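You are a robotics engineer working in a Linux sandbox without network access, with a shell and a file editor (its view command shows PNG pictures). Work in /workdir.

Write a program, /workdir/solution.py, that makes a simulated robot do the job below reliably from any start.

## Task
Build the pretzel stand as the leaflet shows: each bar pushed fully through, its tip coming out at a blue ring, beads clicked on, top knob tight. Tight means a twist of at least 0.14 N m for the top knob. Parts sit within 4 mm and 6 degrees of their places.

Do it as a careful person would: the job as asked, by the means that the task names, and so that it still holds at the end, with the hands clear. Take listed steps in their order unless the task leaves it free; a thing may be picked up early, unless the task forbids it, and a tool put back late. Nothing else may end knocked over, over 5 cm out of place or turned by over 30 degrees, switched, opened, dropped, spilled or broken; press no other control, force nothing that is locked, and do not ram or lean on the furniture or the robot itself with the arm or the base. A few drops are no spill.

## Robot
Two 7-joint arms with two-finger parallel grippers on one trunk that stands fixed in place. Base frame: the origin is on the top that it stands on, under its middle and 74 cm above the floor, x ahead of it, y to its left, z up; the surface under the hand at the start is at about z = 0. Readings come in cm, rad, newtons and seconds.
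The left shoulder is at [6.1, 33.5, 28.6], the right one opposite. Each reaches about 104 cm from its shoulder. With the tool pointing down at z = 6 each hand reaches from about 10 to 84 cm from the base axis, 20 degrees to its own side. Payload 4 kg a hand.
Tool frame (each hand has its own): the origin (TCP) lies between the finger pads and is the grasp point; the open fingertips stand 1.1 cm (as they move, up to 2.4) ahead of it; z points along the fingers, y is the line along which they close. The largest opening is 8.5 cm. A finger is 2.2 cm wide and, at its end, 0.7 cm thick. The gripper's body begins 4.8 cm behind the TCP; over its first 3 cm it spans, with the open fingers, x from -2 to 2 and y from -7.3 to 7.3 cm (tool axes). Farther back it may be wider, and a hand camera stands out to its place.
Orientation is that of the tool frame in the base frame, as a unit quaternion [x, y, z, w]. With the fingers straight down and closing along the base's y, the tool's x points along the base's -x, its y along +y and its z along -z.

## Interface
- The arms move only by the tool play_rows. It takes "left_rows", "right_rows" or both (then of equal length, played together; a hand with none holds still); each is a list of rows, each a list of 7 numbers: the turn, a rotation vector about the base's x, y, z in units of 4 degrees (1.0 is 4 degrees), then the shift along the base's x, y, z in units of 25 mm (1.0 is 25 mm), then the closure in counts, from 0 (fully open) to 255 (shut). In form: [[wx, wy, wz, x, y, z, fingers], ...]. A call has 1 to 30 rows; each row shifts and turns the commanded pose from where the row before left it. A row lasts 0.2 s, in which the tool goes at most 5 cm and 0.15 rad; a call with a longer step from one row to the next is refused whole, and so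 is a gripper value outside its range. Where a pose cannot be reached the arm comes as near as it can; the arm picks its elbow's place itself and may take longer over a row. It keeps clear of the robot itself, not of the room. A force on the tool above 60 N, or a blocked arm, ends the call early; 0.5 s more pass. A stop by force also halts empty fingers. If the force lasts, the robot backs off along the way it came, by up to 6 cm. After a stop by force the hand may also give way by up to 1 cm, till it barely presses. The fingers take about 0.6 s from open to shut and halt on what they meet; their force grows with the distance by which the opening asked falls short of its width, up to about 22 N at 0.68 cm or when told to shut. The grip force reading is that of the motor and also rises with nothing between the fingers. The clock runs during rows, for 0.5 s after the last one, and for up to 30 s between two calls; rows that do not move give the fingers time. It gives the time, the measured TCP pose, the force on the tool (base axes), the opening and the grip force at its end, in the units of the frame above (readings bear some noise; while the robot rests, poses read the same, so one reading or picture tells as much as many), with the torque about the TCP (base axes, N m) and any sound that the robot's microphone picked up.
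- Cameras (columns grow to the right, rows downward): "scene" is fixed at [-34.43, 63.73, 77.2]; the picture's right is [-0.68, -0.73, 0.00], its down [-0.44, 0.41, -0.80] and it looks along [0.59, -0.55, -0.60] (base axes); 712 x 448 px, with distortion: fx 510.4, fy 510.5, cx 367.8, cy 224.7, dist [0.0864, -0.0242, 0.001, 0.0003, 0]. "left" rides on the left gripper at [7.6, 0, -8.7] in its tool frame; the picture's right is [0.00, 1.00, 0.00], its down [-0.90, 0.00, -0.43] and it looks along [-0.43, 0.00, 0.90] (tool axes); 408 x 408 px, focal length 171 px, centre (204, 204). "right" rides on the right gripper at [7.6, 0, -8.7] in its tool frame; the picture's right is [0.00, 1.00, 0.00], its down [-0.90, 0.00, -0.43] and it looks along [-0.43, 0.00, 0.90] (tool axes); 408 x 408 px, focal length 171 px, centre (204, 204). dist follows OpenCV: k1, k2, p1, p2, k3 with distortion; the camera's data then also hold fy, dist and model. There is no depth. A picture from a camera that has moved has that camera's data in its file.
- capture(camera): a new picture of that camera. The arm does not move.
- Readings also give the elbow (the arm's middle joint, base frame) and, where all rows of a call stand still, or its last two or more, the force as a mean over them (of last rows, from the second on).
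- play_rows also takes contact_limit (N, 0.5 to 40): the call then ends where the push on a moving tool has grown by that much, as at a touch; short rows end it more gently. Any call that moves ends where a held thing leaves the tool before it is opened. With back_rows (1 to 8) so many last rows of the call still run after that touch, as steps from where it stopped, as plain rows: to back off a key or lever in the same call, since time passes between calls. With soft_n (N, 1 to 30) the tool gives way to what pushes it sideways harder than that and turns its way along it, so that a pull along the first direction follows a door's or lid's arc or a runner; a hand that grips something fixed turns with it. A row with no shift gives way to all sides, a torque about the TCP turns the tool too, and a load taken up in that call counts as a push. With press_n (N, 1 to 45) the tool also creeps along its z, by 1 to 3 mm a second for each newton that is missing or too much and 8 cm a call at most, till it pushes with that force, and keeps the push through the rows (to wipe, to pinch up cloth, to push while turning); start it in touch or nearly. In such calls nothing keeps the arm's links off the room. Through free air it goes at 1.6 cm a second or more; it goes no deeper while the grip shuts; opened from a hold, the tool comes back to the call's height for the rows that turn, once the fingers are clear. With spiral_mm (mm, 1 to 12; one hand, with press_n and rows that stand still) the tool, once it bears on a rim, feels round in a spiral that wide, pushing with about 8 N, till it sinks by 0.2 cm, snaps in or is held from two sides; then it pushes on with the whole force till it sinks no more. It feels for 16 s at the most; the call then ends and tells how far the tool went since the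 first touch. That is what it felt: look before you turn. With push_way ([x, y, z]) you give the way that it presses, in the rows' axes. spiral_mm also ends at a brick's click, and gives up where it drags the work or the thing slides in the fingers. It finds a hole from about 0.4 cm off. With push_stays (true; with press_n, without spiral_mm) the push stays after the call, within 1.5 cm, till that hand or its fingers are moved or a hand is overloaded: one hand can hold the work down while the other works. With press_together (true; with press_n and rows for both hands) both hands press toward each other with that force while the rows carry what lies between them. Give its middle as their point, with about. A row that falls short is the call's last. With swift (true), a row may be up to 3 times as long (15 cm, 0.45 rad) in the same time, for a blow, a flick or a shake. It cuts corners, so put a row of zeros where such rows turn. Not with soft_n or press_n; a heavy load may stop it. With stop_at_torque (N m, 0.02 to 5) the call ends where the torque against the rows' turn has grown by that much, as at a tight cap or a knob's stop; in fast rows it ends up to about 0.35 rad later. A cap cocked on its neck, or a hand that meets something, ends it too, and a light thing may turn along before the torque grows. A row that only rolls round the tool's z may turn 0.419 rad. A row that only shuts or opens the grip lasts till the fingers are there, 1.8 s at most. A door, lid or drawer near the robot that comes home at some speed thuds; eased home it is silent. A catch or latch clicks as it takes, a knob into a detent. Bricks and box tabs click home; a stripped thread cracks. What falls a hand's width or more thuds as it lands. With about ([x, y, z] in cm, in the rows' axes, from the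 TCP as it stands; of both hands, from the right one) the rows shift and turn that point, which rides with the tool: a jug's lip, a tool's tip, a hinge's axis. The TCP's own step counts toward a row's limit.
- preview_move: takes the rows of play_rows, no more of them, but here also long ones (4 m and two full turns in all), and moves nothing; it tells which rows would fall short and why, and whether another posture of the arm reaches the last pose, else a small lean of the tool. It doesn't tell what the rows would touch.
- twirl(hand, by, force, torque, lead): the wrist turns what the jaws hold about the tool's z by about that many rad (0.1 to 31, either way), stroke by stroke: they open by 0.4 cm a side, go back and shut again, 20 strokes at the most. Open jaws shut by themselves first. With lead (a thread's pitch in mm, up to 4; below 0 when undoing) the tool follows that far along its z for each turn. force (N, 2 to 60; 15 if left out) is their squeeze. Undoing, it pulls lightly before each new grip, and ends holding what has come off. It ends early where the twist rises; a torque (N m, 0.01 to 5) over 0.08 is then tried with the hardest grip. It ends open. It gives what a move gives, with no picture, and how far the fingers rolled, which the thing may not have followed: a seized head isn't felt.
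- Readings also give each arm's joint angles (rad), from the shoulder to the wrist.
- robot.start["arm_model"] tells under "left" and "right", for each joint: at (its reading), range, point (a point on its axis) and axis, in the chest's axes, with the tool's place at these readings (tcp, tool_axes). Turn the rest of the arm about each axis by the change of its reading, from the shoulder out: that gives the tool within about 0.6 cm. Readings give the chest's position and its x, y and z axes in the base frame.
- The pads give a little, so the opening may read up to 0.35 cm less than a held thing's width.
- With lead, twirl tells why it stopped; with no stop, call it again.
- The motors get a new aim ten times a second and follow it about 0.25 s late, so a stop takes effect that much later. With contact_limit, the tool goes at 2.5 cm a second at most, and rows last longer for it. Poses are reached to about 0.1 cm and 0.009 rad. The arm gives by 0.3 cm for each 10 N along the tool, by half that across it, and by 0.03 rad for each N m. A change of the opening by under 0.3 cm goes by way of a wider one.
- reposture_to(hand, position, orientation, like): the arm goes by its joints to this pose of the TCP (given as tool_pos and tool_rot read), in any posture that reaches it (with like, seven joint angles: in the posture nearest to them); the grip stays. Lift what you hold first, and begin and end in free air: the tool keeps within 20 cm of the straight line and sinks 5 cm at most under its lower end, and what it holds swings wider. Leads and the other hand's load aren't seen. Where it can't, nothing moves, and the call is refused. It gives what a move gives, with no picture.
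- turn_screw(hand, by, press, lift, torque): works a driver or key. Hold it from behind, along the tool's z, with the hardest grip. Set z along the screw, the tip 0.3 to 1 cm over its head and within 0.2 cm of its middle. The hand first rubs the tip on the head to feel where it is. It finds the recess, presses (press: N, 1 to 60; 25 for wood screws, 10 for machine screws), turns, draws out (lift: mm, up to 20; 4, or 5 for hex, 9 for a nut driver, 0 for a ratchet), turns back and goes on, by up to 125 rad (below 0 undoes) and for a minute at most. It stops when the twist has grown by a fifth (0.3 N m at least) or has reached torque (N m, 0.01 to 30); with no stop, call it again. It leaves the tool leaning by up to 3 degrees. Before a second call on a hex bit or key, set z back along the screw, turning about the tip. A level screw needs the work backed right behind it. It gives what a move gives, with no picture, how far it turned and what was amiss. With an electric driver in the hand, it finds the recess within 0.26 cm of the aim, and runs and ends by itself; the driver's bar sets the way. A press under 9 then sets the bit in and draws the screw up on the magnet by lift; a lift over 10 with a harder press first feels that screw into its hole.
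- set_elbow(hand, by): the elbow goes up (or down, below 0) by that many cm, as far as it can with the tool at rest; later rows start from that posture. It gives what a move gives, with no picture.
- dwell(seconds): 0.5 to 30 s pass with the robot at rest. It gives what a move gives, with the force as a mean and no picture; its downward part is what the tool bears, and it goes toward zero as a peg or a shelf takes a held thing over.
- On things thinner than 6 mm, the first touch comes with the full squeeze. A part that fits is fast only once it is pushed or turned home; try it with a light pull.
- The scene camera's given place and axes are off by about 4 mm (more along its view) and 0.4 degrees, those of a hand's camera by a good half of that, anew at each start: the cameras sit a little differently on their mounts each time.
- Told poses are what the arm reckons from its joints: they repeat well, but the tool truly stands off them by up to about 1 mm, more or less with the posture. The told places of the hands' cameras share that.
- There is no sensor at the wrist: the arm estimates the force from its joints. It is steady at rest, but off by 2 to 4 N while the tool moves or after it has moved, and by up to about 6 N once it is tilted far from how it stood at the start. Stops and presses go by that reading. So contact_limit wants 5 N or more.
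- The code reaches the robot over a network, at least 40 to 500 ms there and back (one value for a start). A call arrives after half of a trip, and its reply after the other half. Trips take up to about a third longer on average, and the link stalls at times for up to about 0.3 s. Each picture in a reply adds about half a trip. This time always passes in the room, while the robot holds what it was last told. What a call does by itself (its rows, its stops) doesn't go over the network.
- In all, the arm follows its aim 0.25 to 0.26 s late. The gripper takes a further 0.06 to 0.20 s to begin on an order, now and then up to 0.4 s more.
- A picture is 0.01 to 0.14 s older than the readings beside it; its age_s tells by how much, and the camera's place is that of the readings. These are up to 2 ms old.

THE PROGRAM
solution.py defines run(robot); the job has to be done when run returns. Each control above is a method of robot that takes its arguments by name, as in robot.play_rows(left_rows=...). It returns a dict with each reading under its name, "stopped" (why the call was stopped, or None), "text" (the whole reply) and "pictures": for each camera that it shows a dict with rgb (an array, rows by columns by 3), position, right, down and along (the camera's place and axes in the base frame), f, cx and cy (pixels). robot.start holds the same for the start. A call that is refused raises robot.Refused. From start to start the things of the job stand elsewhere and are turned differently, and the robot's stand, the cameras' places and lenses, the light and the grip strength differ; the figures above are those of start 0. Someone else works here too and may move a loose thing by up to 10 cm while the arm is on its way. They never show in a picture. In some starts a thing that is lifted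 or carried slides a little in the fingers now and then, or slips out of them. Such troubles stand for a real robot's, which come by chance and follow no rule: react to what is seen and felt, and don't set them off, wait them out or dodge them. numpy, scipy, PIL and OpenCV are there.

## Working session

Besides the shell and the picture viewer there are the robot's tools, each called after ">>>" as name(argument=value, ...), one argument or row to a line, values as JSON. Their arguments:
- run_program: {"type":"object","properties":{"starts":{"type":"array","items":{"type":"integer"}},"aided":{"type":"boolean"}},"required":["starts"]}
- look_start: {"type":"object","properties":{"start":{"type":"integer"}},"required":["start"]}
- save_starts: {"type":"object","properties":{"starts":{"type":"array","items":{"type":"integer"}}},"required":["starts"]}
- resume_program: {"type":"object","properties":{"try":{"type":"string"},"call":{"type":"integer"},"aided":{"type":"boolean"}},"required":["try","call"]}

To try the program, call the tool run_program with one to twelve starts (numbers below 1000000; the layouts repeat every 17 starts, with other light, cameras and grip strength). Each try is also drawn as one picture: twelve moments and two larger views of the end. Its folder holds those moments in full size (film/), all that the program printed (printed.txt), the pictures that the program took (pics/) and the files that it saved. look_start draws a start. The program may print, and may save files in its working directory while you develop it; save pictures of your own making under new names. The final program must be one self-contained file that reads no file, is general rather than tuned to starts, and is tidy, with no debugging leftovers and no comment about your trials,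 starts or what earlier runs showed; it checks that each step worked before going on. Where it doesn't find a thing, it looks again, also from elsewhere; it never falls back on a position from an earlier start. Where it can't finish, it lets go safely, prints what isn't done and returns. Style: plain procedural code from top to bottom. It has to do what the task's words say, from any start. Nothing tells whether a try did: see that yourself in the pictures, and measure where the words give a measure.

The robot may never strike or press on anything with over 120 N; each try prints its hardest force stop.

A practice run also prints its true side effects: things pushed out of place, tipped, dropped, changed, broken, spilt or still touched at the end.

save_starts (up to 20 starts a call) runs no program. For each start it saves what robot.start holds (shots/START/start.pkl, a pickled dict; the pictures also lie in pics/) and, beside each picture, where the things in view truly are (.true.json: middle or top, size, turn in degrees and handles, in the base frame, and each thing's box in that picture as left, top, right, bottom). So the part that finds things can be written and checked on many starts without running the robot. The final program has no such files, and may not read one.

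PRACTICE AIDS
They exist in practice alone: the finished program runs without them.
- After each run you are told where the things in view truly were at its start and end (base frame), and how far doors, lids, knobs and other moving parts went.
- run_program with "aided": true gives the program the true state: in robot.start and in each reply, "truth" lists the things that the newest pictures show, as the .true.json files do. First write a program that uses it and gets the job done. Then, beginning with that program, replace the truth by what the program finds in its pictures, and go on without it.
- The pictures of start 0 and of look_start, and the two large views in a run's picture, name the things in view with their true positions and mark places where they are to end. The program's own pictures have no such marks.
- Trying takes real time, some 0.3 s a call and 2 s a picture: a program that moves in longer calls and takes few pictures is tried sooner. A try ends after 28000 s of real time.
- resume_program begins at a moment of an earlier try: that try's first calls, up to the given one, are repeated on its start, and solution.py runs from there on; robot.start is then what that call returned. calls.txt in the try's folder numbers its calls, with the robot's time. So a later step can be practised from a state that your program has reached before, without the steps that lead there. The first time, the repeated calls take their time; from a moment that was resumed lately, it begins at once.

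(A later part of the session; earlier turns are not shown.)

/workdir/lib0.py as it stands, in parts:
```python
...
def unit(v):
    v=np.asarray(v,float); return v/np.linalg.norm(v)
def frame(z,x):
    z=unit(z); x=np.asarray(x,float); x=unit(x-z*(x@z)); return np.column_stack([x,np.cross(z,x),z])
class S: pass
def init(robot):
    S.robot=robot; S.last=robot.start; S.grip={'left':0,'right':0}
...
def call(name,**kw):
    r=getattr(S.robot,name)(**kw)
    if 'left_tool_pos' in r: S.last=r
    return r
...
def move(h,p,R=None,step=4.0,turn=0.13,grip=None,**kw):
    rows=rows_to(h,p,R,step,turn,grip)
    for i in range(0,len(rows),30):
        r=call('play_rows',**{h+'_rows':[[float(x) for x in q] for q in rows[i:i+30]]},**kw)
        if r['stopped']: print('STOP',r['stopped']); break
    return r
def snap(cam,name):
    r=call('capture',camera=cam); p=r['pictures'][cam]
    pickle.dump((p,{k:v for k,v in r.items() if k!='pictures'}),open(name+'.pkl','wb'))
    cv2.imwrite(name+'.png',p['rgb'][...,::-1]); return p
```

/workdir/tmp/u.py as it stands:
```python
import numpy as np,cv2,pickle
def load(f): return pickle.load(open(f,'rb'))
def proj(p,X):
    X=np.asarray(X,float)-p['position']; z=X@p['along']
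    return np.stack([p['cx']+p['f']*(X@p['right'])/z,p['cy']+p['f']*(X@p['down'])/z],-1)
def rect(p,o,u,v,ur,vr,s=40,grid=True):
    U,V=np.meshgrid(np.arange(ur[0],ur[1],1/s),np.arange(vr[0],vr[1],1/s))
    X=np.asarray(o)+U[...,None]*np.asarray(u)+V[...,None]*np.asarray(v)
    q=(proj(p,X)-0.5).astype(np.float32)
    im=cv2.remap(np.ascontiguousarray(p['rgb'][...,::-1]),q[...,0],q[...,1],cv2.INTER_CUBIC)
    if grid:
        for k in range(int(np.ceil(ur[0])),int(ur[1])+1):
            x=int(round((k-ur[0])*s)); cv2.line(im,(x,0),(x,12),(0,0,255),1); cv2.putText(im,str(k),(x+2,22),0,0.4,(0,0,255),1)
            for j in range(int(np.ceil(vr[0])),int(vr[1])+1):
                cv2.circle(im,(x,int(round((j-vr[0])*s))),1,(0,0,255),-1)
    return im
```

View /workdir/tmp/a.png

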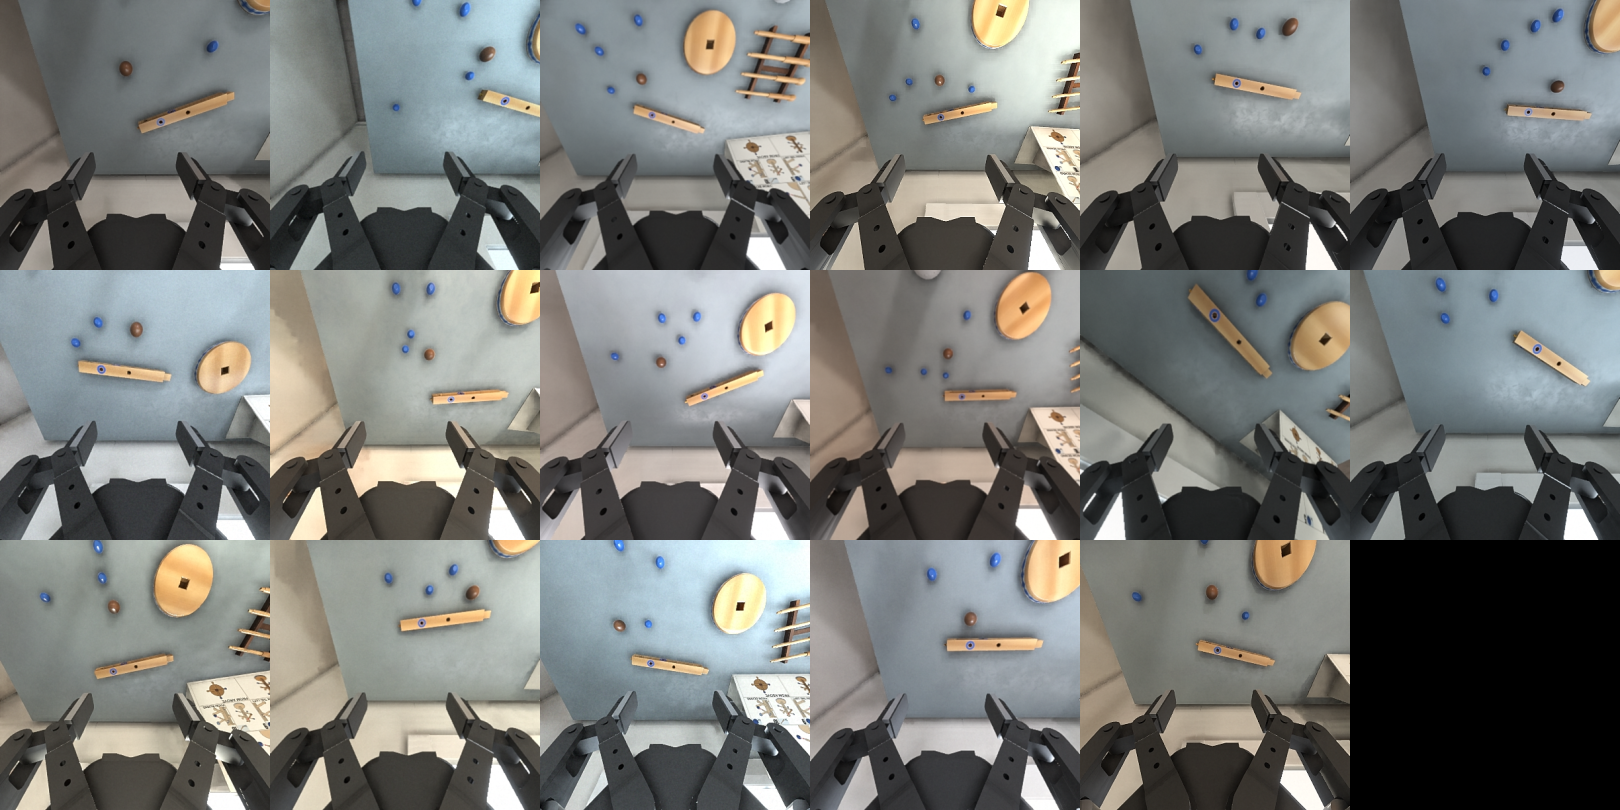

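View /workdir/tmp/b.png

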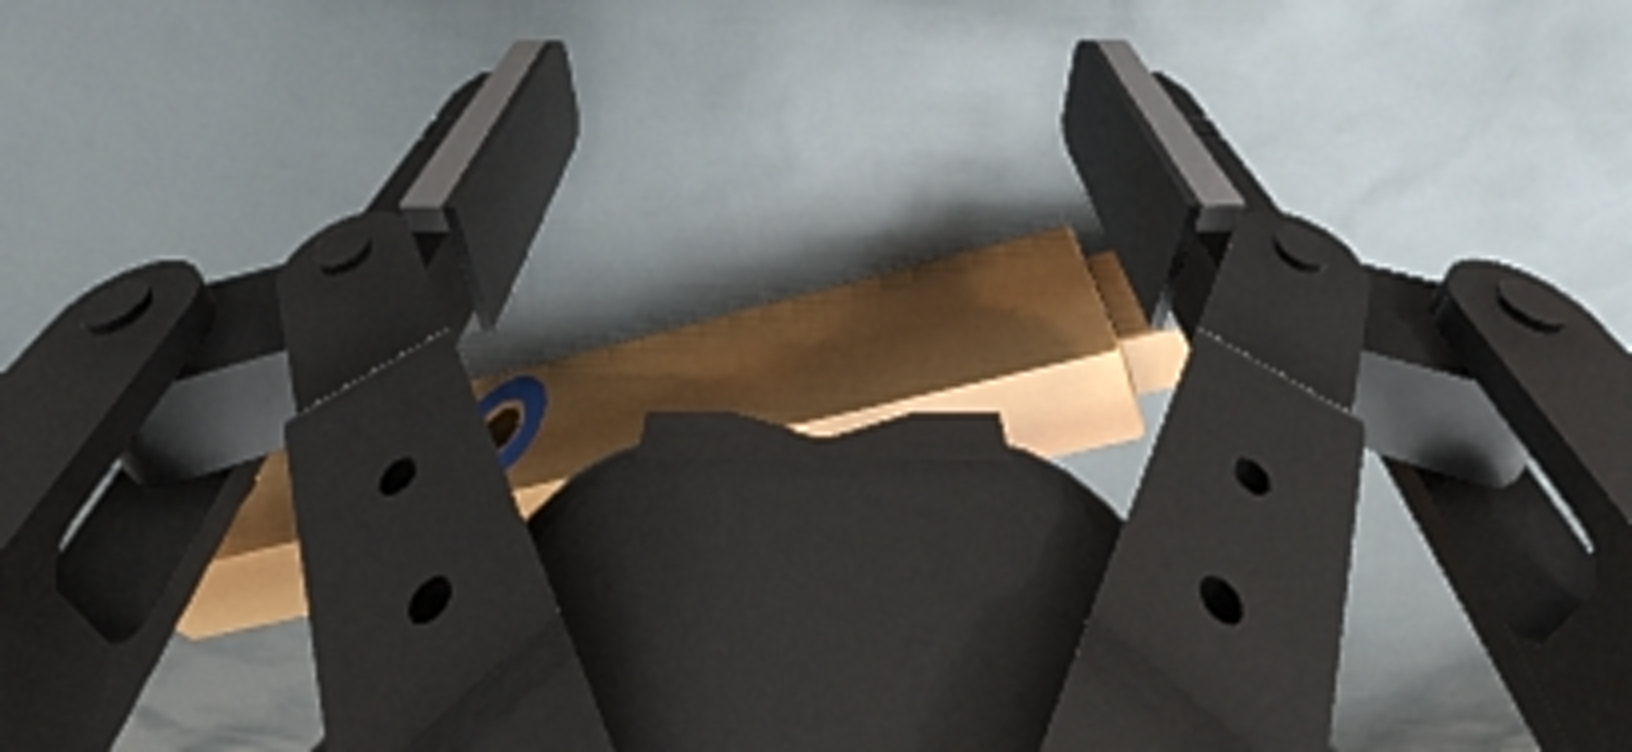

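```bash
cd /workdir; cat >> lib0.py <<'E'
def down(yaw=0,tilt=0):
    return Rot.from_euler('z',yaw,degrees=True).as_matrix()@Rot.from_euler('y',-tilt,degrees=True).as_matrix()@frame([0,0,-1],[-1,0,0])
def chain(h,q):
    m=S.model[h]; R=np.eye(3); t=np.zeros(3); P=[];A=[]
    for a,p,d in zip(np.array(m['axis']),np.array(m['point'])+S.chest,np.asarray(q)-m['at']):
        P.append(R@p+t); A.append(R@a)
        r=Rot.from_rotvec(unit(a)*d).as_matrix(); t=t+R@(p-r@p); R=R@r
    return np.array(P),np.array(A),R@(np.array(m['tcp'])+S.chest)+t,R@np.array(m['tool_axes']).T
def ik(h,p,R,q0,rest=None):
    q=np.array(q0,float); lim=np.array(S.model[h]['range'])
    for i in range(100):
        P,A,t,r=chain(h,q); e=np.r_[(p-t)/30,Rot.from_matrix(R@r.T).as_rotvec()]
        J=np.vstack([np.cross(A,t-P).T/30,A.T]); Ji=J.T@np.linalg.inv(J@J.T+1e-3*np.eye(6))
        dq=Ji@e
        if i<60: dq+=(np.eye(7)-Ji@J)@(-q*np.array([0,0,0.3,0,0.1,0,0]))
        dq*=min(1,0.4/np.abs(dq).max()); q=np.clip(q+dq,lim[:,0]+.05,lim[:,1]-.05)
    return q,np.linalg.norm(e)
def init2(start):
    S.model=start['arm_model']; S.chest=np.array(start['chest position'])
def repo(h,p,R,like=None):
    kw={} if like is None else {'like':[float(v) for v in like]}
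    return call('reposture_to',hand=h,position=[float(v) for v in p],orientation=[float(v) for v in Rot.from_matrix(R).as_quat()],**kw)
def rep(h,tag=''):
    r=S.last; print(tag,r['t'],r[h+'_tool_pos'],np.round(r[h+'_joint angles'],2).tolist(),'F',r[h+'_force'],'T',r[h+'_torque'],'op',r[h+'_opening'],r[h+'_grip_force'],r['stopped'],{k:v for k,v in r.items() if not k.startswith(('left','right','chest','t','pictures','stopped'))})
E
cat lib0.py > solution.py; cat >> solution.py <<'E'
def run(robot):
    init(robot); init2(robot.start)
    h='right'
    p=np.array([44,-15,20.]); R=down(180)
    q,e=ik(h,p,R,[-.4,.5,0,1.6,0,1,0]); print(q,e)
    r=repo(h,p,R,q); rep(h,'repo'); print(r['text'][-300:])
    for d in (0.02,0.02,0.02,0.05,0.05,0.1,0.1,0,0,-0.05,-0.05,-0.1,-0.2):
        call('play_rows',right_rows=[[0,0,0,d/2.5,0,0,0]]); print(d,S.last['right_tool_pos'],S.last['right_tool_rot'],S.last['t'],S.last['right_force'])
    k=0
    for z in (7,20):
        for yaw in (180,240,300,240,180,120,60,120):
            move(h,[47,-15,z],down(yaw),turn=0.14); rep(h,'roll')
            if k%8 in (0,1,2,5,6): 
                r=snap(h,f'cal{k:02d}')
            k+=1
    print({a:b for a,b in r.items() if a!='rgb'})
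    for yaw,tilt in ((180,30),(180,-30),(90,30),(90,-30)):
        R=down(yaw,tilt); p=np.array([47,-15,3])-R[:,2]*12
        q,e=ik(h,p,R,S.last[h+'_joint angles']); print(np.round(q,2),round(e,3))
        repo(h,p,R,q); rep(h,'repo'); snap(h,f'cal{k:02d}'); k+=1
    p=np.array([36,-1.,28]); R=frame([0,1,-1],[0,0,-1])
    q,e=ik(h,p,R,[-.4,.5,0,1.6,0,1,0]); print(np.round(q,2),e); repo(h,p,R,q); rep(h,'hold')
    h='left'
    p=np.array([36,18.,28]); R=frame([0,-1,-1],[0,0,1])
    q,e=ik(h,p,R,[.4,.5,0,1.6,0,1,0]); print(np.round(q,2),e); repo(h,p,R,q); rep(h,'bar')
    call('play_rows',left_rows=[[0,0,0,0,0,0,200]],right_rows=[[0,0,0,0,0,0,160]]); S.grip={'left':200,'right':160}; rep('left'); rep('right')
    print(robot.preview_move(left_rows=[[0,0,0,0,-0.4,0,200]]*18)['text'])
    move(h,[36,4,27]); rep(h); snap('scene','s0'); snap('left','l0'); snap('right','r0')
E
```

```text
(no output)
```

>>> run_program(
  starts=[0],
  aided=true,
)

```text
start 0: the program crashed; ended at 78 s after 47 calls; force stops 0; side effects: none; picture: runs/005_start0/film.png
truly, at the start (base frame, cm): round foot middle [17.7, -1.7, 1.5], turned -162.0 degrees; square post middle [47.1, -15.6, 1.5], turned -71.0 degrees; hanging bar middle [20.7, 25.3, 2.0], turned -177.0 degrees; hanging bar middle [25.7, 25.5, 2.0], turned 3.0 degrees; hanging bar middle [30.9, 25.8, 2.0], turned 3.0 degrees; hanging bar middle [36.1, 26.0, 2.0], turned 3.0 degrees; end bead middle [31.1, -10.7, 1.1], turned 108.0 degrees; end bead middle [20.5, -30.7, 1.1], turned 48.0 degrees; end bead middle [12.7, -24.9, 1.1], turned 81.0 degrees; end bead middle [14.6, -34.6, 1.1], turned -177.0 degrees; top knob middle [35.6, -31.7, 1.8], turned -75.0 degrees; leaflet middle [56.2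, 36.7, 13.3], turned -91.0 degrees; bar rest middle [28.4, 26.1, 1.0], turned -87.0 degrees
truly, at the end (base frame, cm): round foot middle [17.7, -1.7, 1.5], turned -162.0 degrees; square post middle [47.1, -15.6, 1.5], turned -71.0 degrees; hanging bar middle [20.7, 25.3, 2.0], turned -177.0 degrees; hanging bar middle [25.7, 25.5, 2.0], turned 3.0 degrees; hanging bar middle [30.9, 25.8, 2.0], turned 3.0 degrees; hanging bar middle [36.1, 26.0, 2.0], turned 3.0 degrees; end bead middle [31.1, -10.7, 1.1], turned 108.0 degrees; end bead middle [20.5, -30.7, 1.1], turned 48.0 degrees; end bead middle [12.7, -24.9, 1.1], turned 81.0 degrees; end bead middle [14.6, -34.6, 1.1], turned -177.0 degrees; top knob middle [35.6, -31.7, 1.8], turned -75.0 degrees; leaflet middle [56.2, 36.7, 13.3], turned -91.0 degrees; bar rest middle [28.4, 26.1, 1.0], turned -87.0 degrees
[0.1, 0.48, -0.45, 1.65, 0.24, 1.07, 1.47] F [-1.9, -0.1, 1.7] T [-0.06, -0.31, -0.01] op 8.51 0.0 None {}
roll 51.5 [46.96, -14.97, 19.94] [0.27, 0.44, -0.2, 1.66, 0.1, 1.05, 0.54] F [-0.6, 0.3, 1.1] T [-0.01, -0.03, 0.01] op 8.51 0.1 None {}
roll 53.9 [46.97, -15.0, 20.04] [0.44, 0.43, 0.04, 1.67, -0.02, 1.04, -0.39] F [0.0, -2.9, 1.0] T [0.42, -0.11, -0.12] op 8.51 0.1 None {}
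roll 56.4 [46.94, -15.01, 20.03] [0.61, 0.44, 0.28, 1.67, -0.14, 1.05, -1.33] F [-2.5, 0.1, 1.6] T [-0.01, -0.39, -0.09] op 8.51 0.1 None {}
roll 59.1 [46.98, -14.98, 20.08] [0.78, 0.46, 0.53, 1.68, -0.26, 1.08, -2.26] F [-0.5, -1.4, 1.9] T [0.3, -0.18, -0.14] op 8.51 0.0 None {}
roll 61.8 [47.03, -15.0, 19.94] [0.6, 0.44, 0.27, 1.67, -0.14, 1.05, -1.33] F [-0.3, 1.2, 3.0] T [-0.25, 0.01, -0.04] op 8.51 0.0 None {}
{'position': array([ 43.28, -21.7 ,  28.71]), 'right': array([-0.8663,  0.4994,  0.0044]), 'down': array([0.452 , 0.7804, 0.4321]), 'along': array([ 0.2124,  0.3763, -0.9018]), 'f': 171.3, 'cx': 204.0, 'cy': 204.0, 'age_s': 0.024}
[ 0.27  1.01 -0.03  0.92 -0.12  1.72 -0.28] 0.0
repo 65.8 [53.01, -14.96, 13.41] [0.26, 1.01, -0.04, 0.92, -0.11, 1.72, -0.28] F [-0.2, 0.9, 1.4] T [-0.27, -0.02, 0.07] op 8.51 0.1 None {}
[ 1.41  0.4   0.86  2.4   0.25  0.04 -0.9 ] 0.0
repo 71.9 [41.02, -15.0, 13.39] [1.4, 0.4, 0.85, 2.4, 0.22, 0.05, -0.87] F [-0.5, -0.1, 1.2] T [0.09, -0.07, -0.14] op 8.51 0.0 None {}
[-0.18  0.54 -0.12  1.93 -0.65  0.83 -1.02] 0.0
repo 77.3 [46.99, -21.01, 13.37] [-0.16, 0.54, -0.1, 1.93, -0.66, 0.83, -1.0] F [-2.5, 0.4, 3.1] T [-0.33, -0.49, -0.08] op 8.51 0.0 None {}
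[ 0.8   0.81  0.07  1.34  0.33  1.37 -2.44] 0.0
Traceback (most recent call last):
  File "solution.py", line 77, in run
    repo(h,p,R,q); rep(h,'repo'); snap(h,f'cal{k:02d}'); k+=1
    ~~~~^^^^^^^^^
  File "solution.py", line 55, in repo
    return call('reposture_to',hand=h,position=[float(v) for v in p],orientation=[float(v) for v in Rot.from_matrix(R).as_quat()],**kw)
  File "solution.py", line 14, in call
    r=getattr(S.robot,name)(**kw)
Refused: it found no way there; nothing moved
```

```bash
cd /workdir; head -32 runs/005_start0/printed.txt | cut -c1-220
```

```text
[ 4.39080681e-01  3.76713628e-01 -9.78494547e-07  1.75647064e+00
  3.22165151e-05  1.00842239e+00 -4.38892568e-01] 6.279346123355954e-16
repo 8.8 [44.0, -15.02, 19.92] [0.43, 0.38, -0.01, 1.76, 0.0, 1.01, -0.44] F [-1.1, 0.6, 2.1] T [-0.07, -0.3, -0.06] op 8.51 0.0 None {}
-1.1, 0.6, 2.1]
right_torque: [-0.07, -0.3, -0.06]
right_opening: 8.51
right_grip_force: 0.0
right_joint angles: [0.433, 0.379, -0.009, 1.756, 0.005, 1.009, -0.443]
right_elbow: [20.3, -26.99, 67.7]
chest position: [-0.01, -0.01, 28.58]
chest axes: [[1.0, 0.0, 0.0], [0.0, 1.0, 0.0], [0.0, 0.0, 1.0]]
0.02 [43.99, -15.02, 19.93] [1.0, 0.0, 0.0, 0.0] 9.8 [-1.4, 0.7, 2.2]
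0.02 [43.99, -15.02, 19.92] [1.0, 0.0, -0.001, 0.0] 10.7 [-1.4, 1.0, 2.1]
0.02 [43.99, -15.02, 19.92] [1.0, 0.0, -0.001, 0.0] 11.7 [-1.5, 0.9, 2.0]
0.05 [44.1, -15.01, 20.01] [1.0, 0.0, -0.001, 0.001] 12.6 [-0.8, -0.3, 1.3]
0.05 [44.1, -14.99, 20.03] [1.0, 0.0, 0.0, 0.0] 13.6 [-1.0, -0.2, 1.6]
0.1 [44.23, -14.99, 20.02] [1.0, 0.0, -0.001, 0.0] 14.5 [-2.5, 0.0, 2.0]
0.1 [44.38, -14.99, 20.02] [1.0, 0.0, -0.001, 0.0] 15.4 [-2.5, -0.5, 2.1]
0 [44.37, -14.99, 20.02] [1.0, 0.0, -0.001, 0.0] 16.4 [-2.6, -0.2, 2.4]
0 [44.36, -14.99, 20.02] [1.0, 0.0, -0.001, 0.0] 17.4 [-2.6, -0.1, 2.4]
-0.05 [44.36, -14.99, 20.02] [1.0, 0.0, -0.001, 0.0] 18.3 [-2.4, -0.2, 2.5]
-0.05 [44.21, -14.97, 20.01] [1.0, 0.0, -0.001, 0.0] 19.3 [-2.8, -0.6, 1.6]
-0.1 [44.22, -14.97, 20.02] [1.0, 0.0, -0.001, 0.0] 20.2 [-2.9, -0.8, 1.4]
-0.2 [43.94, -14.99, 20.01] [1.0, 0.0, 0.0, 0.0] 21.2 [-1.4, -0.1, 3.1]
roll 22.7 [47.09, -14.98, 6.96] [0.41, 0.64, -0.0, 1.82, 0.0, 0.68, -0.42] F [-0.7, 0.3, 2.2] T [0.01, -0.08, 0.02] op 8.51 0.0 None {}
roll 25.5 [47.0, -15.0, 7.05] [0.21, 0.66, -0.29, 1.83, 0.28, 0.69, 0.38] F [-0.6, 0.6, 3.2] T [-0.06, -0.06, 0.01] op 8.51 0.0 None {}
roll 28.2 [46.99, -14.98, 6.99] [0.04, 0.73, -0.57, 1.81, 0.55, 0.78, 1.2] F [-1.5, 0.7, 1.2] T [-0.09, -0.15, -0.02] op 8.51 0.0 None {}
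roll 30.9 [46.92, -14.98, 6.98] [0.22, 0.66, -0.29, 1.82, 0.28, 0.7, 0.38] F [-0.3, 0.3, 1.3] T [0.03, -0.01, -0.07] op 8.51 0.1 None {}
roll 33.2 [47.03, -14.98, 6.97] [0.41, 0.64, 0.0, 1.83, 0.0, 0.67, -0.42] F [-1.2, -1.5, -0.1] T [0.24, -0.35, 0.02] op 8.51 0.0 None {}
roll 35.6 [47.01, -15.07, 6.98] [0.61, 0.65, 0.29, 1.83, -0.27, 0.7, -1.21] F [-0.3, 0.7, 0.6] T [-0.08, 0.12, -0.04] op 8.51 0.1 None {}
roll 38.3 [47.04, -14.93, 7.02] [0.8, 0.69, 0.58, 1.84, -0.53, 0.77, -2.03] F [-0.2, 0.4, 1.9] T [-0.01, 0.12, -0.07] op 8.51 0.1 None {}
roll 41.1 [47.11, -14.98, 7.0] [0.61, 0.65, 0.29, 1.83, -0.27, 0.7, -1.2] F [-0.4, -1.0, 2.2] T [0.15, -0.1, 0.02] op 8.51 0.1 None {}
```

View /workdir/runs/005_start0/film.png

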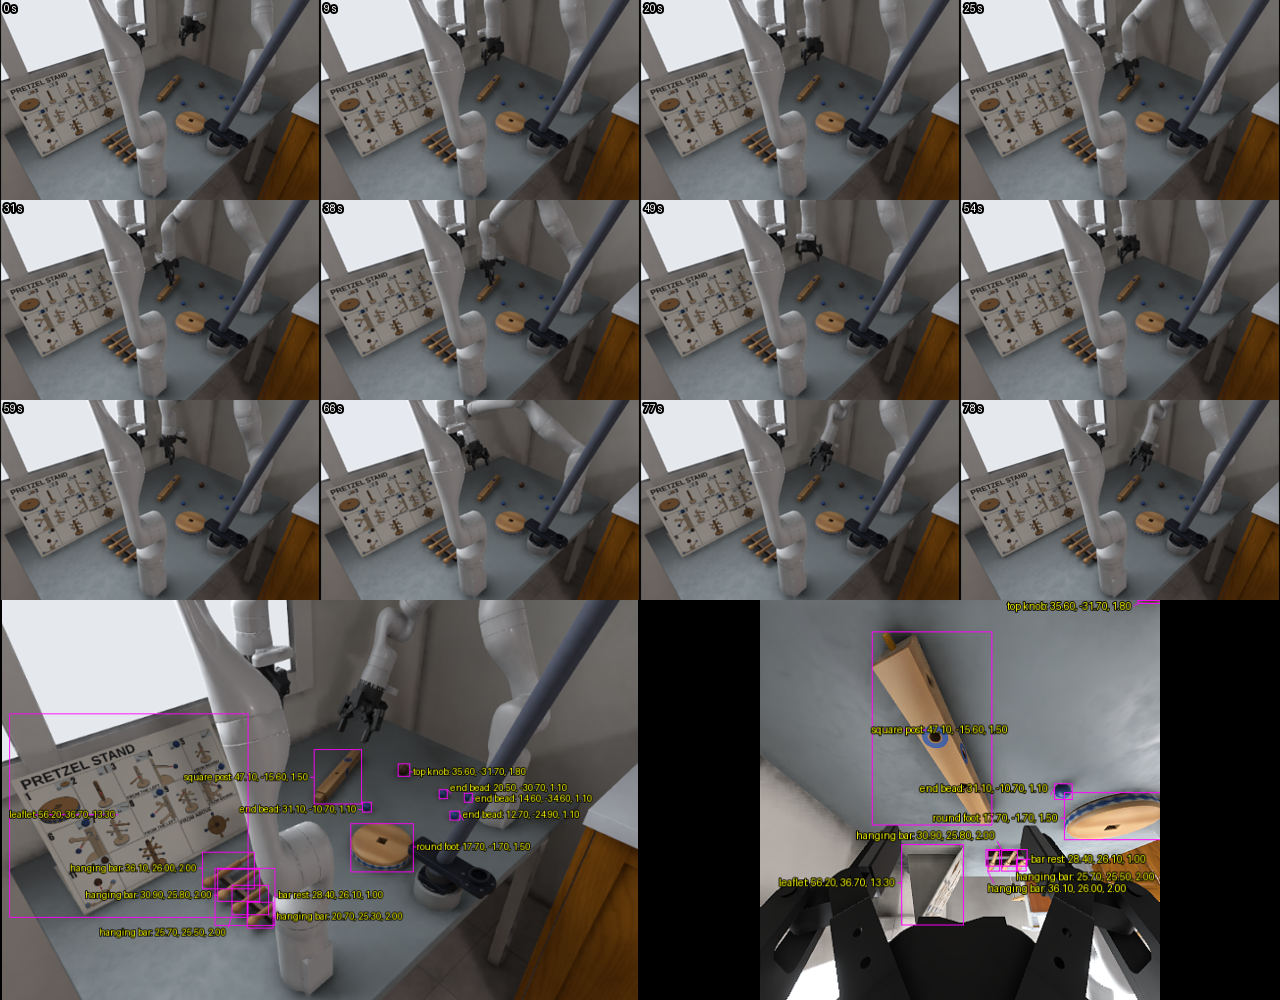

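```bash
cd /workdir; python3 - <<'E'
import pickle,numpy as np,cv2,scipy
from scipy.spatial.transform import Rotation as Rot
print(cv2.__version__,scipy.__version__,np.__version__)
np.set_printoptions(precision=4,suppress=True)
o=[]
for i in range(17):
    s=pickle.load(open(f'shots/{i}/start.pkl','rb'))
    for h in('left','right'):
        p=s['pictures'][h];R=Rot.from_quat(s[h+'_tool_rot']).as_matrix()
        o.append(np.r_[R.T@(p['position']-s[h+'_tool_pos']),R.T@p['along'],R.T@p['right'],p['f']])
o=np.array(o);print(o.mean(0),o.std(0))
E
cat > tmp/r.py <<'E'
import sys; sys.path.insert(0,'tmp')
from u import *
R='runs/004_start0/'
ims=[]
p=load(R+'foot0.pkl')[0]; a=np.radians(18); u=np.array([np.cos(a),np.sin(a),0]);v=np.array([-np.sin(a),np.cos(a),0])
ims.append(rect(p,[17.7,-1.7,3],v,u,(-2.5,2.5),(-2.5,2.5),80))
p=load(R+'bead0.pkl')[0]; ims.append(rect(p,[31.1,-10.7,1.1],[0,1,0],[1,0,0],(-2.5,2.5),(-2.5,2.5),80))
p=load(R+'knob0.pkl')[0]; ims.append(rect(p,[35.6,-31.7,1.8],[0,1,0],[1,0,0],(-2.5,2.5),(-2.5,2.5),80))
p=load('runs/005_start0/cal18.pkl')[0]; c=np.array([31.1,-10.7,1.1]); d=c-p['position']; d/=np.linalg.norm(d); u=np.cross(d,[0,0,1]);u/=np.linalg.norm(u)
ims.append(rect(p,c,u,np.cross(d,u),(-2.5,2.5),(-2.5,2.5),80))
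cv2.imwrite('tmp/a.png',np.hstack(ims))
E
python3 tmp/r.py
```

```text
4.12.0 1.16.1 2.3.5
[  7.5778  -0.0086  -8.6927  -0.4302   0.0003   0.9028   0.0006   1.
  -0.0001 171.3   ] [0.0819 0.0927 0.0445 0.0008 0.0012 0.0004 0.0013 0.     0.001  0.    ]
```

View /workdir/tmp/a.png

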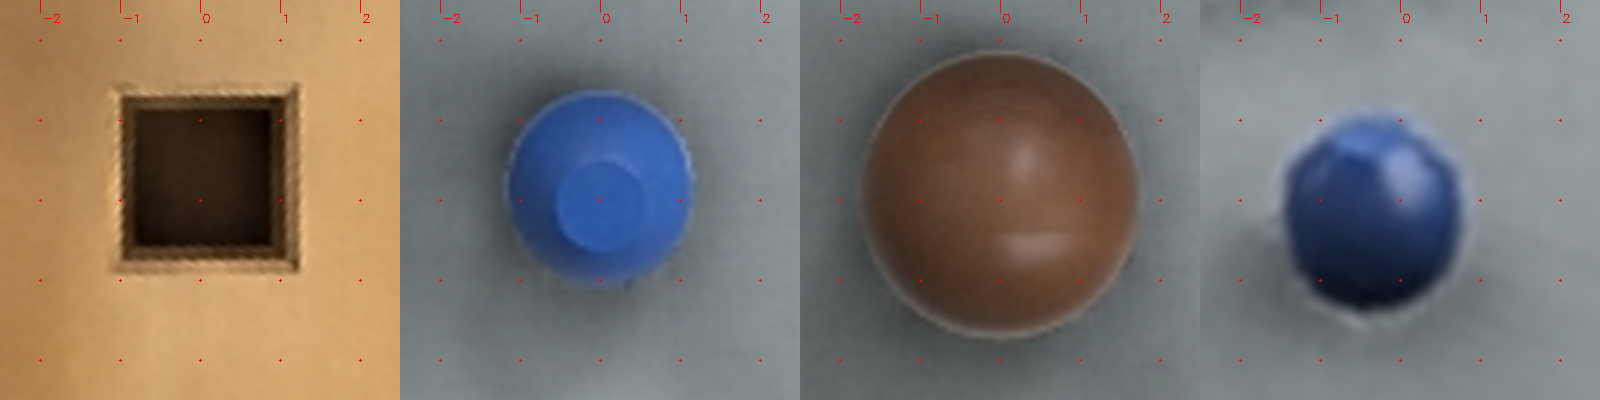

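```bash
cd /workdir; python3 - <<'E'
import pickle,numpy as np,glob,json
from scipy.spatial.transform import Rotation as Rot
np.set_printoptions(precision=4,suppress=True)
import sys; sys.path.insert(0,'.')
from lib0 import *
for i in (0,1,2):
  s=pickle.load(open(f'shots/{i}/start.pkl','rb'))
  for h in('left','right'):
    p=s['pictures'][h];R=Rot.from_quat(s[h+'_tool_rot']).as_matrix(); R2=np.array(s['arm_model'][h]['tool_axes']).T
    print(i,h,R.T@(p['position']-s[h+'_tool_pos']),R2.T@p['along'],R2.T@p['right'],np.array(s['arm_model'][h]['tcp'])+s['chest position']-s[h+'_tool_pos'])
for k,yaw,z in [(0,180,7),(1,240,7),(2,300,7),(5,120,7),(6,60,7),(8,180,20),(10,300,20),(14,60,20)]:
    p=pickle.load(open(f'runs/005_start0/cal{k:02d}.pkl','rb'))[0]; R=down(yaw)
    print(R.T@(p['position']-[47,-15,z]),R.T@p['along'],R.T@p['right'])
E
```

```text
0 left [ 7.55  0.09 -8.74] [-0.4308  0.0011  0.9025] [ 0.0003  1.     -0.0011] [-0.03 -0.01 -0.  ]
0 right [ 7.5527 -0.1527 -8.6354] [-0.4303  0.0014  0.9026] [ 0.0002  1.     -0.0015] [-0.01 -0.01 -0.01]
1 left [ 7.61  0.07 -8.72] [-0.4304 -0.0014  0.9027] [0.0002 1.     0.0016] [ 0.01 -0.02  0.  ]
1 right [ 7.46 -0.05 -8.68] [-0.4302 -0.0015  0.9027] [0.0003 1.     0.0018] [ 0.   -0.02  0.02]
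2 left [ 7.6  -0.06 -8.74] [-0.4298 -0.0006  0.9029] [0.0001 1.     0.0008] [ 0.   -0.02  0.02]
2 right [ 7.6   0.13 -8.67] [-0.43   -0.0007  0.9029] [0.0001 1.     0.0008] [0.   0.01 0.  ]
[ 7.66  0.09 -8.61] [-0.4312 -0.0006  0.9023] [0.0003 1.     0.0008]
[ 7.4572  0.0363 -8.8   ] [-0.4241  0.004   0.9056] [ 0.0006  1.     -0.0041]
[ 7.5128  0.0074 -8.64  ] [-0.432  -0.003   0.9019] [-0.0006  1.0001  0.003 ]
[ 7.761  -0.0225 -8.66  ] [-0.4306  0.0044  0.9025] [ 0.0055  1.     -0.0023]
[ 7.6054 -0.107  -8.65  ] [-0.4339  0.0003  0.901 ] [0.0029 0.9999 0.0012]
[ 7.56  0.23 -8.63] [-0.428  -0.006   0.9037] [-0.0035  1.      0.005 ]
[ 7.4768  0.0097 -8.66  ] [-0.4342  0.0002  0.9009] [0.004  0.9999 0.0016]
[ 7.6624 -0.1284 -8.71  ] [-0.4321  0.0042  0.9018] [ 0.0007  0.9999 -0.0044]
```

```bash
cd /workdir; cat lib0.py > solution.py; cat >> solution.py <<'E'
def snap2(h,name):
    r=call('capture',camera=h); p=r['pictures'][h]
    pickle.dump((p,{k:v for k,v in S.last.items() if k!='pictures'}),open(name+'.pkl','wb'))
def run(robot):
    init(robot); init2(robot.start)
    th=[t for t in robot.start['truth'] if t['name']=='square post'] if isinstance(robot.start['truth'],list) else None
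    c=np.array(th[0]['centre']); c[2]=3
    pickle.dump(robot.start,open('start.pkl','wb'))
    for h,o in (('right','left'),('left','right')):
        sg=1 if o=='left' else -1
        p=np.array([36,sg*36,42.]); R=down(180); q,e=ik(o,p,R,[0,.5,0,1.6,0,1,0]); repo(o,p,R,q)
        k=0
        for z in (8,22):
            p=np.array([c[0],c[1],z]); q,e=ik(h,p,down(180),[0,.5,0,1.6,0,1,0])
            for j7 in ((-2.2,-0.8,0.8,2.2) if z==8 else (2.2,0.8,-0.8,-2.2)):
                q[6]=j7; P,A,t,R=chain(h,q)
                repo(h,t,R,q); rep(h); snap2(h,f'{h}{k:02d}'); k+=1
        for yaw,tilt in ((180,20),(180,-30),(90,40),(270,40)):
            R=down(yaw,tilt); p=c-R[:,2]*10
            q,e=ik(h,p,R,S.last[h+'_joint angles'])
            try: repo(h,p,R,q); rep(h,'repo'); snap2(h,f'{h}{k:02d}')
            except robot.Refused as e: print(e)
            k+=1
E
cat > core.py <<'E'
"""Builds the pretzel stand: post into the foot, four bars with their beads, then the top knob.

Lengths are in cm, angles in degrees unless they are joint angles. A pose is a 4 x 4 matrix.
"""
from types import SimpleNamespace as Record

import cv2
import numpy as np
from scipy.spatial.transform import Rotation

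X, Y, Z = np.eye(3)
HANDS = ("left", "right")


# ---------------------------------------------------------------- geometry

def unit(v):
    return np.asarray(v, float) / np.linalg.norm(v)


def shift(*v):
    pose = np.eye(4)
    pose[:3, 3] = np.hstack(v)
    return pose


def turn(axis, degrees):
    pose = np.eye(4)
    pose[:3, :3] = Rotation.from_rotvec(unit(axis) * np.radians(degrees)).as_matrix()
    return pose


def frame(origin, z, x):
    """The pose at origin whose z axis is z and whose x axis comes nearest to x."""
    z = unit(z)
    x = unit(x - z * np.dot(x, z))
    pose = shift(origin)
    pose[:3, :3] = np.column_stack([x, np.cross(z, x), z])
    return pose


def nudge(step):
    """The pose change for three shifts and a rotation vector in rad."""
    pose = shift(step[:3])
    pose[:3, :3] = Rotation.from_rotvec(step[3:]).as_matrix()
    return pose


def inverse(pose):
    return np.linalg.inv(pose)


def apply(pose, points):
    return np.asarray(points, float) @ pose[:3, :3].T + pose[:3, 3]


def gap(a, b):
    """The shift and the rotation vector (rad) that lead from pose a to pose b, in base axes."""
    return b[:3, 3] - a[:3, 3], Rotation.from_matrix(b[:3, :3] @ a[:3, :3].T).as_rotvec()


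def heading(v):
    return np.degrees(np.arctan2(v[1], v[0]))


def level(degrees):
    return turn(Z, degrees)[:3, 0]


# ---------------------------------------------------------------- the parts, as sets of convex pieces

def box(xs, ys, zs):
    return np.array([[x, y, z] for x in xs for y in ys for z in zs], float)


def lathe(*profile, sides=32):
    """The corners of a turned piece about z, from (z, radius) pairs."""
    angles = np.arange(sides) * 2 * np.pi / sides
    return np.array([[r * np.cos(a), r * np.sin(a), z] for z, r in profile for a in angles])


def piece(colour, corners, facing=None):
    """A convex solid, or with facing a flat mark that is seen from that side only."""
    return Record(colour=colour, corners=corners, facing=facing)


HOLE_HEIGHTS = (10.5, 14.5, 18.5, 22.5)
ENTRY_SIDES = (0, -90, 180, 90)
BALL = [(-1.05, 0.52), (-0.6, 1.0), (0.0, 1.15), (0.6, 1.0), (1.05, 0.52)]


def entry(k):
    """The plain mouth of hole k in the post's frame, with z leading in and x up."""
    out = level(ENTRY_SIDES[k])
    return frame(1.5 * out + HOLE_HEIGHTS[k] * Z, -out, Z)


def hole_marks():
    marks = []
    for k in range(4):
        way = entry(k)[:3, 2]
        marks.append(piece("dark", apply(entry(k), lathe((0.15, 0.55))), -way))
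        marks.append(piece("blue", apply(entry(k), lathe((3.0, 1.28))), way))
        marks.append(piece("wood", apply(entry(k), lathe((3.0, 0.72))), way))
    return marks


SHAPES = {
    "foot": [piece("wood", lathe((0.0, 7.5), sides=64)), piece("dark", box((-1.03, 1.03), (-1.03, 1.03), (-0.15,)), Z)],
    "post": [piece("wood", box((-1.5, 1.5), (-1.5, 1.5), (0, 25))),
             piece("wood", box((-1, 1), (-1, 1), (-2.2, 0))),
             piece("wood", lathe((25, 0.3), (25.9, 0.3)))] + hole_marks(),
    "bar": [piece("wood", lathe((0, 0.5), (10.5, 0.5))), piece("wood", lathe((10.5, 0.33), (11.5, 0.33))),
            piece("wood", lathe((-7.5, 0.75), (0, 0.75))), piece("wood", lathe(*BALL) - 8.55 * Z)],
    "bead": [piece("blue", lathe(*BALL))],
    "knob": [piece("brown", lathe(*[(1.8 * np.sin(a), 1.75 * np.cos(a)) for a in np.linspace(-1.2, 1.2, 13)]))],
}


# ---------------------------------------------------------------- fitting shapes to pictures

TINTS = {"wood": (1, 0, -1), "brown": (1, 0, -1), "blue": (-1, 0, 1), "dark": (-0.6, -0.4, 0), "finger": (-0.3, -0.4, -0.3)}


def project(view, points):
    local = apply(inverse(view.pose), points)
    return view.centre + view.focal * local[:, :2] / np.maximum(local[:, 2:], 0.5), local[:, 2]


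def sample(image, pixels):
    pixels = pixels.astype(np.float32)
    return cv2.remap(image, pixels[..., 0], pixels[..., 1], cv2.INTER_LINEAR, borderMode=cv2.BORDER_REPLICATE)


def outline(view, part, pose):
    """The outline of one piece in a picture: its polygon, and points along it with their outward normals."""
    corners = apply(pose, part.corners)
    pixels, depth = project(view, corners)
    if part.facing is not None and pose[:3, :3] @ part.facing @ unit(view.pose[:3, 3] - corners.mean(0)) < 0.25:
        return None
    if depth.max() < 1:
        return None
    ring = cv2.convexHull(pixels.astype(np.float32), returnPoints=False)[:, 0]
    ring = np.append(ring, ring[0])
    sides = np.diff(pixels[ring], axis=0)
    lengths = np.maximum(np.linalg.norm(sides, axis=1), 1e-6)
    normals = np.column_stack([sides[:, 1], -sides[:, 0]]) / lengths[:, None]
    run = np.append(0, np.cumsum(lengths))
    at = np.arange(0.5, run[-1], max(1.5, run[-1] / 400))
    side = np.searchsorted(run, at) - 1
    points = np.column_stack([np.interp(at, run, column) for column in corners[ring].T])
    return Record(part=part, corners=pixels[ring[:-1]], sides=normals, near=depth.min(), points=points, normals=normals[side])


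def covers(shape, pixels, margin):
    return (pixels @ shape.sides.T - (shape.corners * shape.sides).sum(1)).max(1) < margin


def find_edges(view, colour, pixels, normals, reach):
    """How far along each normal the picture steps out of this colour, and how strongly."""
    steps = np.arange(-reach - 1.5, reach + 1.6, 0.5)
    profile = sample(view.rgb, pixels[:, None] + steps[:, None] * normals[:, None]) @ TINTS[colour]
    fall = profile[:, :-4] - profile[:, 4:]
    steps = steps[2:-2]
    peaks = (fall[:, 1:-1] >= fall[:, :-2]) & (fall[:, 1:-1] >= fall[:, 2:])
    score = peaks * fall[:, 1:-1] * np.exp(-0.5 * (steps[1:-1] / reach) ** 2)
    rows, best = np.arange(len(pixels)), score.argmax(1) + 1
    before, peak, after = (fall[rows, best + k] for k in (-1, 0, 1))
    offset = steps[best] + 0.25 * (after - before) / np.maximum(2 * peak - before - after, 1e-3)
    return offset, np.where(score.max(1) > 0, peak, 0)


def measure(view, things, reach):
    """For every piece in sight: its thing, outline points, their pull in space, and the edges found there."""
    shapes = [(thing, outline(view, part, thing.pose)) for thing in things for part in thing.shape]
    shapes = [(thing, shape) for thing, shape in shapes if shape]
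    for thing, shape in shapes:
        pixels, depth = project(view, shape.points)
        shown = (depth > 2) & (pixels > 3).all(1) & (pixels < np.array(view.rgb.shape[1::-1]) - 4).all(1)
        shown &= sample(view.covered, pixels[None])[0] < 0.5
        for owner, other in shapes:
            if other is shape or other.part.facing is not None or (owner is thing and shape.part.facing is not None):
                continue
            behind = other.near > depth if other.part.colour != shape.part.colour else np.zeros(len(depth), bool)
            shown &= behind | ~covers(other, pixels + shape.normals, 0.8)
        if shown.any():
            pixels, depth, normals = pixels[shown], depth[shown], shape.normals[shown]
            offset, strength = find_edges(view, shape.part.colour, pixels, normals, reach)
            slope = np.column_stack([normals * view.focal, -((pixels - view.centre) * normals).sum(1)]) / depth[:, None]
            yield Record(thing=thing, part=shape.part, points=shape.points[shown], pixels=pixels, normals=normals,
                         pull=slope @ view.pose[:3, :3].T, offset=offset, strength=strength)


def leverage(pose, points, pull):
    """How the offsets change with a small shift and turn of a body, in its own axes."""
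    local = pull @ pose[:3, :3]
    return np.hstack([local, np.cross(apply(inverse(pose), points), local)])


def fit(views, things, mounts=(), reaches=(6, 4, 3, 2, 2, 1.5, 1.5)):
    """Moves things (and camera mounts) till their outlines lie on the pictures' edges.

    Each body's doubt holds how far it may be off in its own six ways (cm, degrees). Each thing gets a match,
    the share of its outline that the pictures confirm, and the number of points that this rests on.
    """
    bodies = [body for body in [*things, *mounts] if np.any(body.doubt)]
    slot = {id(body): slice(6 * k, 6 * k + 6) for k, body in enumerate(bodies)}
    doubt = np.hstack([np.asarray(body.doubt, float) * np.repeat([1, np.pi / 180], 3) for body in bodies] + [[]])
    prior = 1 / np.maximum(doubt, 1e-6) ** 2
    moved = np.zeros(len(prior))
    for reach in reaches:
        rows, edges = [], []
        for view in views:
            view.pose = view.base @ view.mount.pose
            for edge in measure(view, things, reach):
                row = np.zeros((len(edge.offset), len(prior)))
                if id(edge.thing) in slot:
                    row[:, slot[id(edge.thing)]] = leverage(edge.thing.pose, edge.points, edge.pull)
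                if id(view.mount) in slot:
                    row[:, slot[id(view.mount)]] = -leverage(view.pose, edge.points, edge.pull)
                rows.append(row)
                edges.append(edge)
        if not edges:
            break
        rows, offset = np.vstack(rows), np.hstack([edge.offset for edge in edges])
        trust = np.clip(np.hstack([edge.strength for edge in edges]) / 25 - 0.2, 0, 1)
        step = np.zeros(len(prior))
        for width in (reach, reach / 2, reach / 3):
            weight = trust / (1 + ((offset - rows @ step) / width) ** 2) ** 2
            step = np.linalg.solve(rows.T * weight @ rows + np.diag(prior), rows.T @ (weight * offset) - prior * moved)
        moved += step
        for body in bodies:
            body.pose = body.pose @ nudge(step[slot[id(body)]])
    for thing in things:
        good = [(edge.strength > 8) & (abs(edge.offset) < 1) for edge in edges if edge.thing is thing]
        thing.seen = sum(len(g) for g in good)
        thing.match = sum(g.sum() for g in good) / max(thing.seen, 1)
    for view in views:
        view.pose = view.base @ view.mount.pose
E
```

```text
(no output)
```

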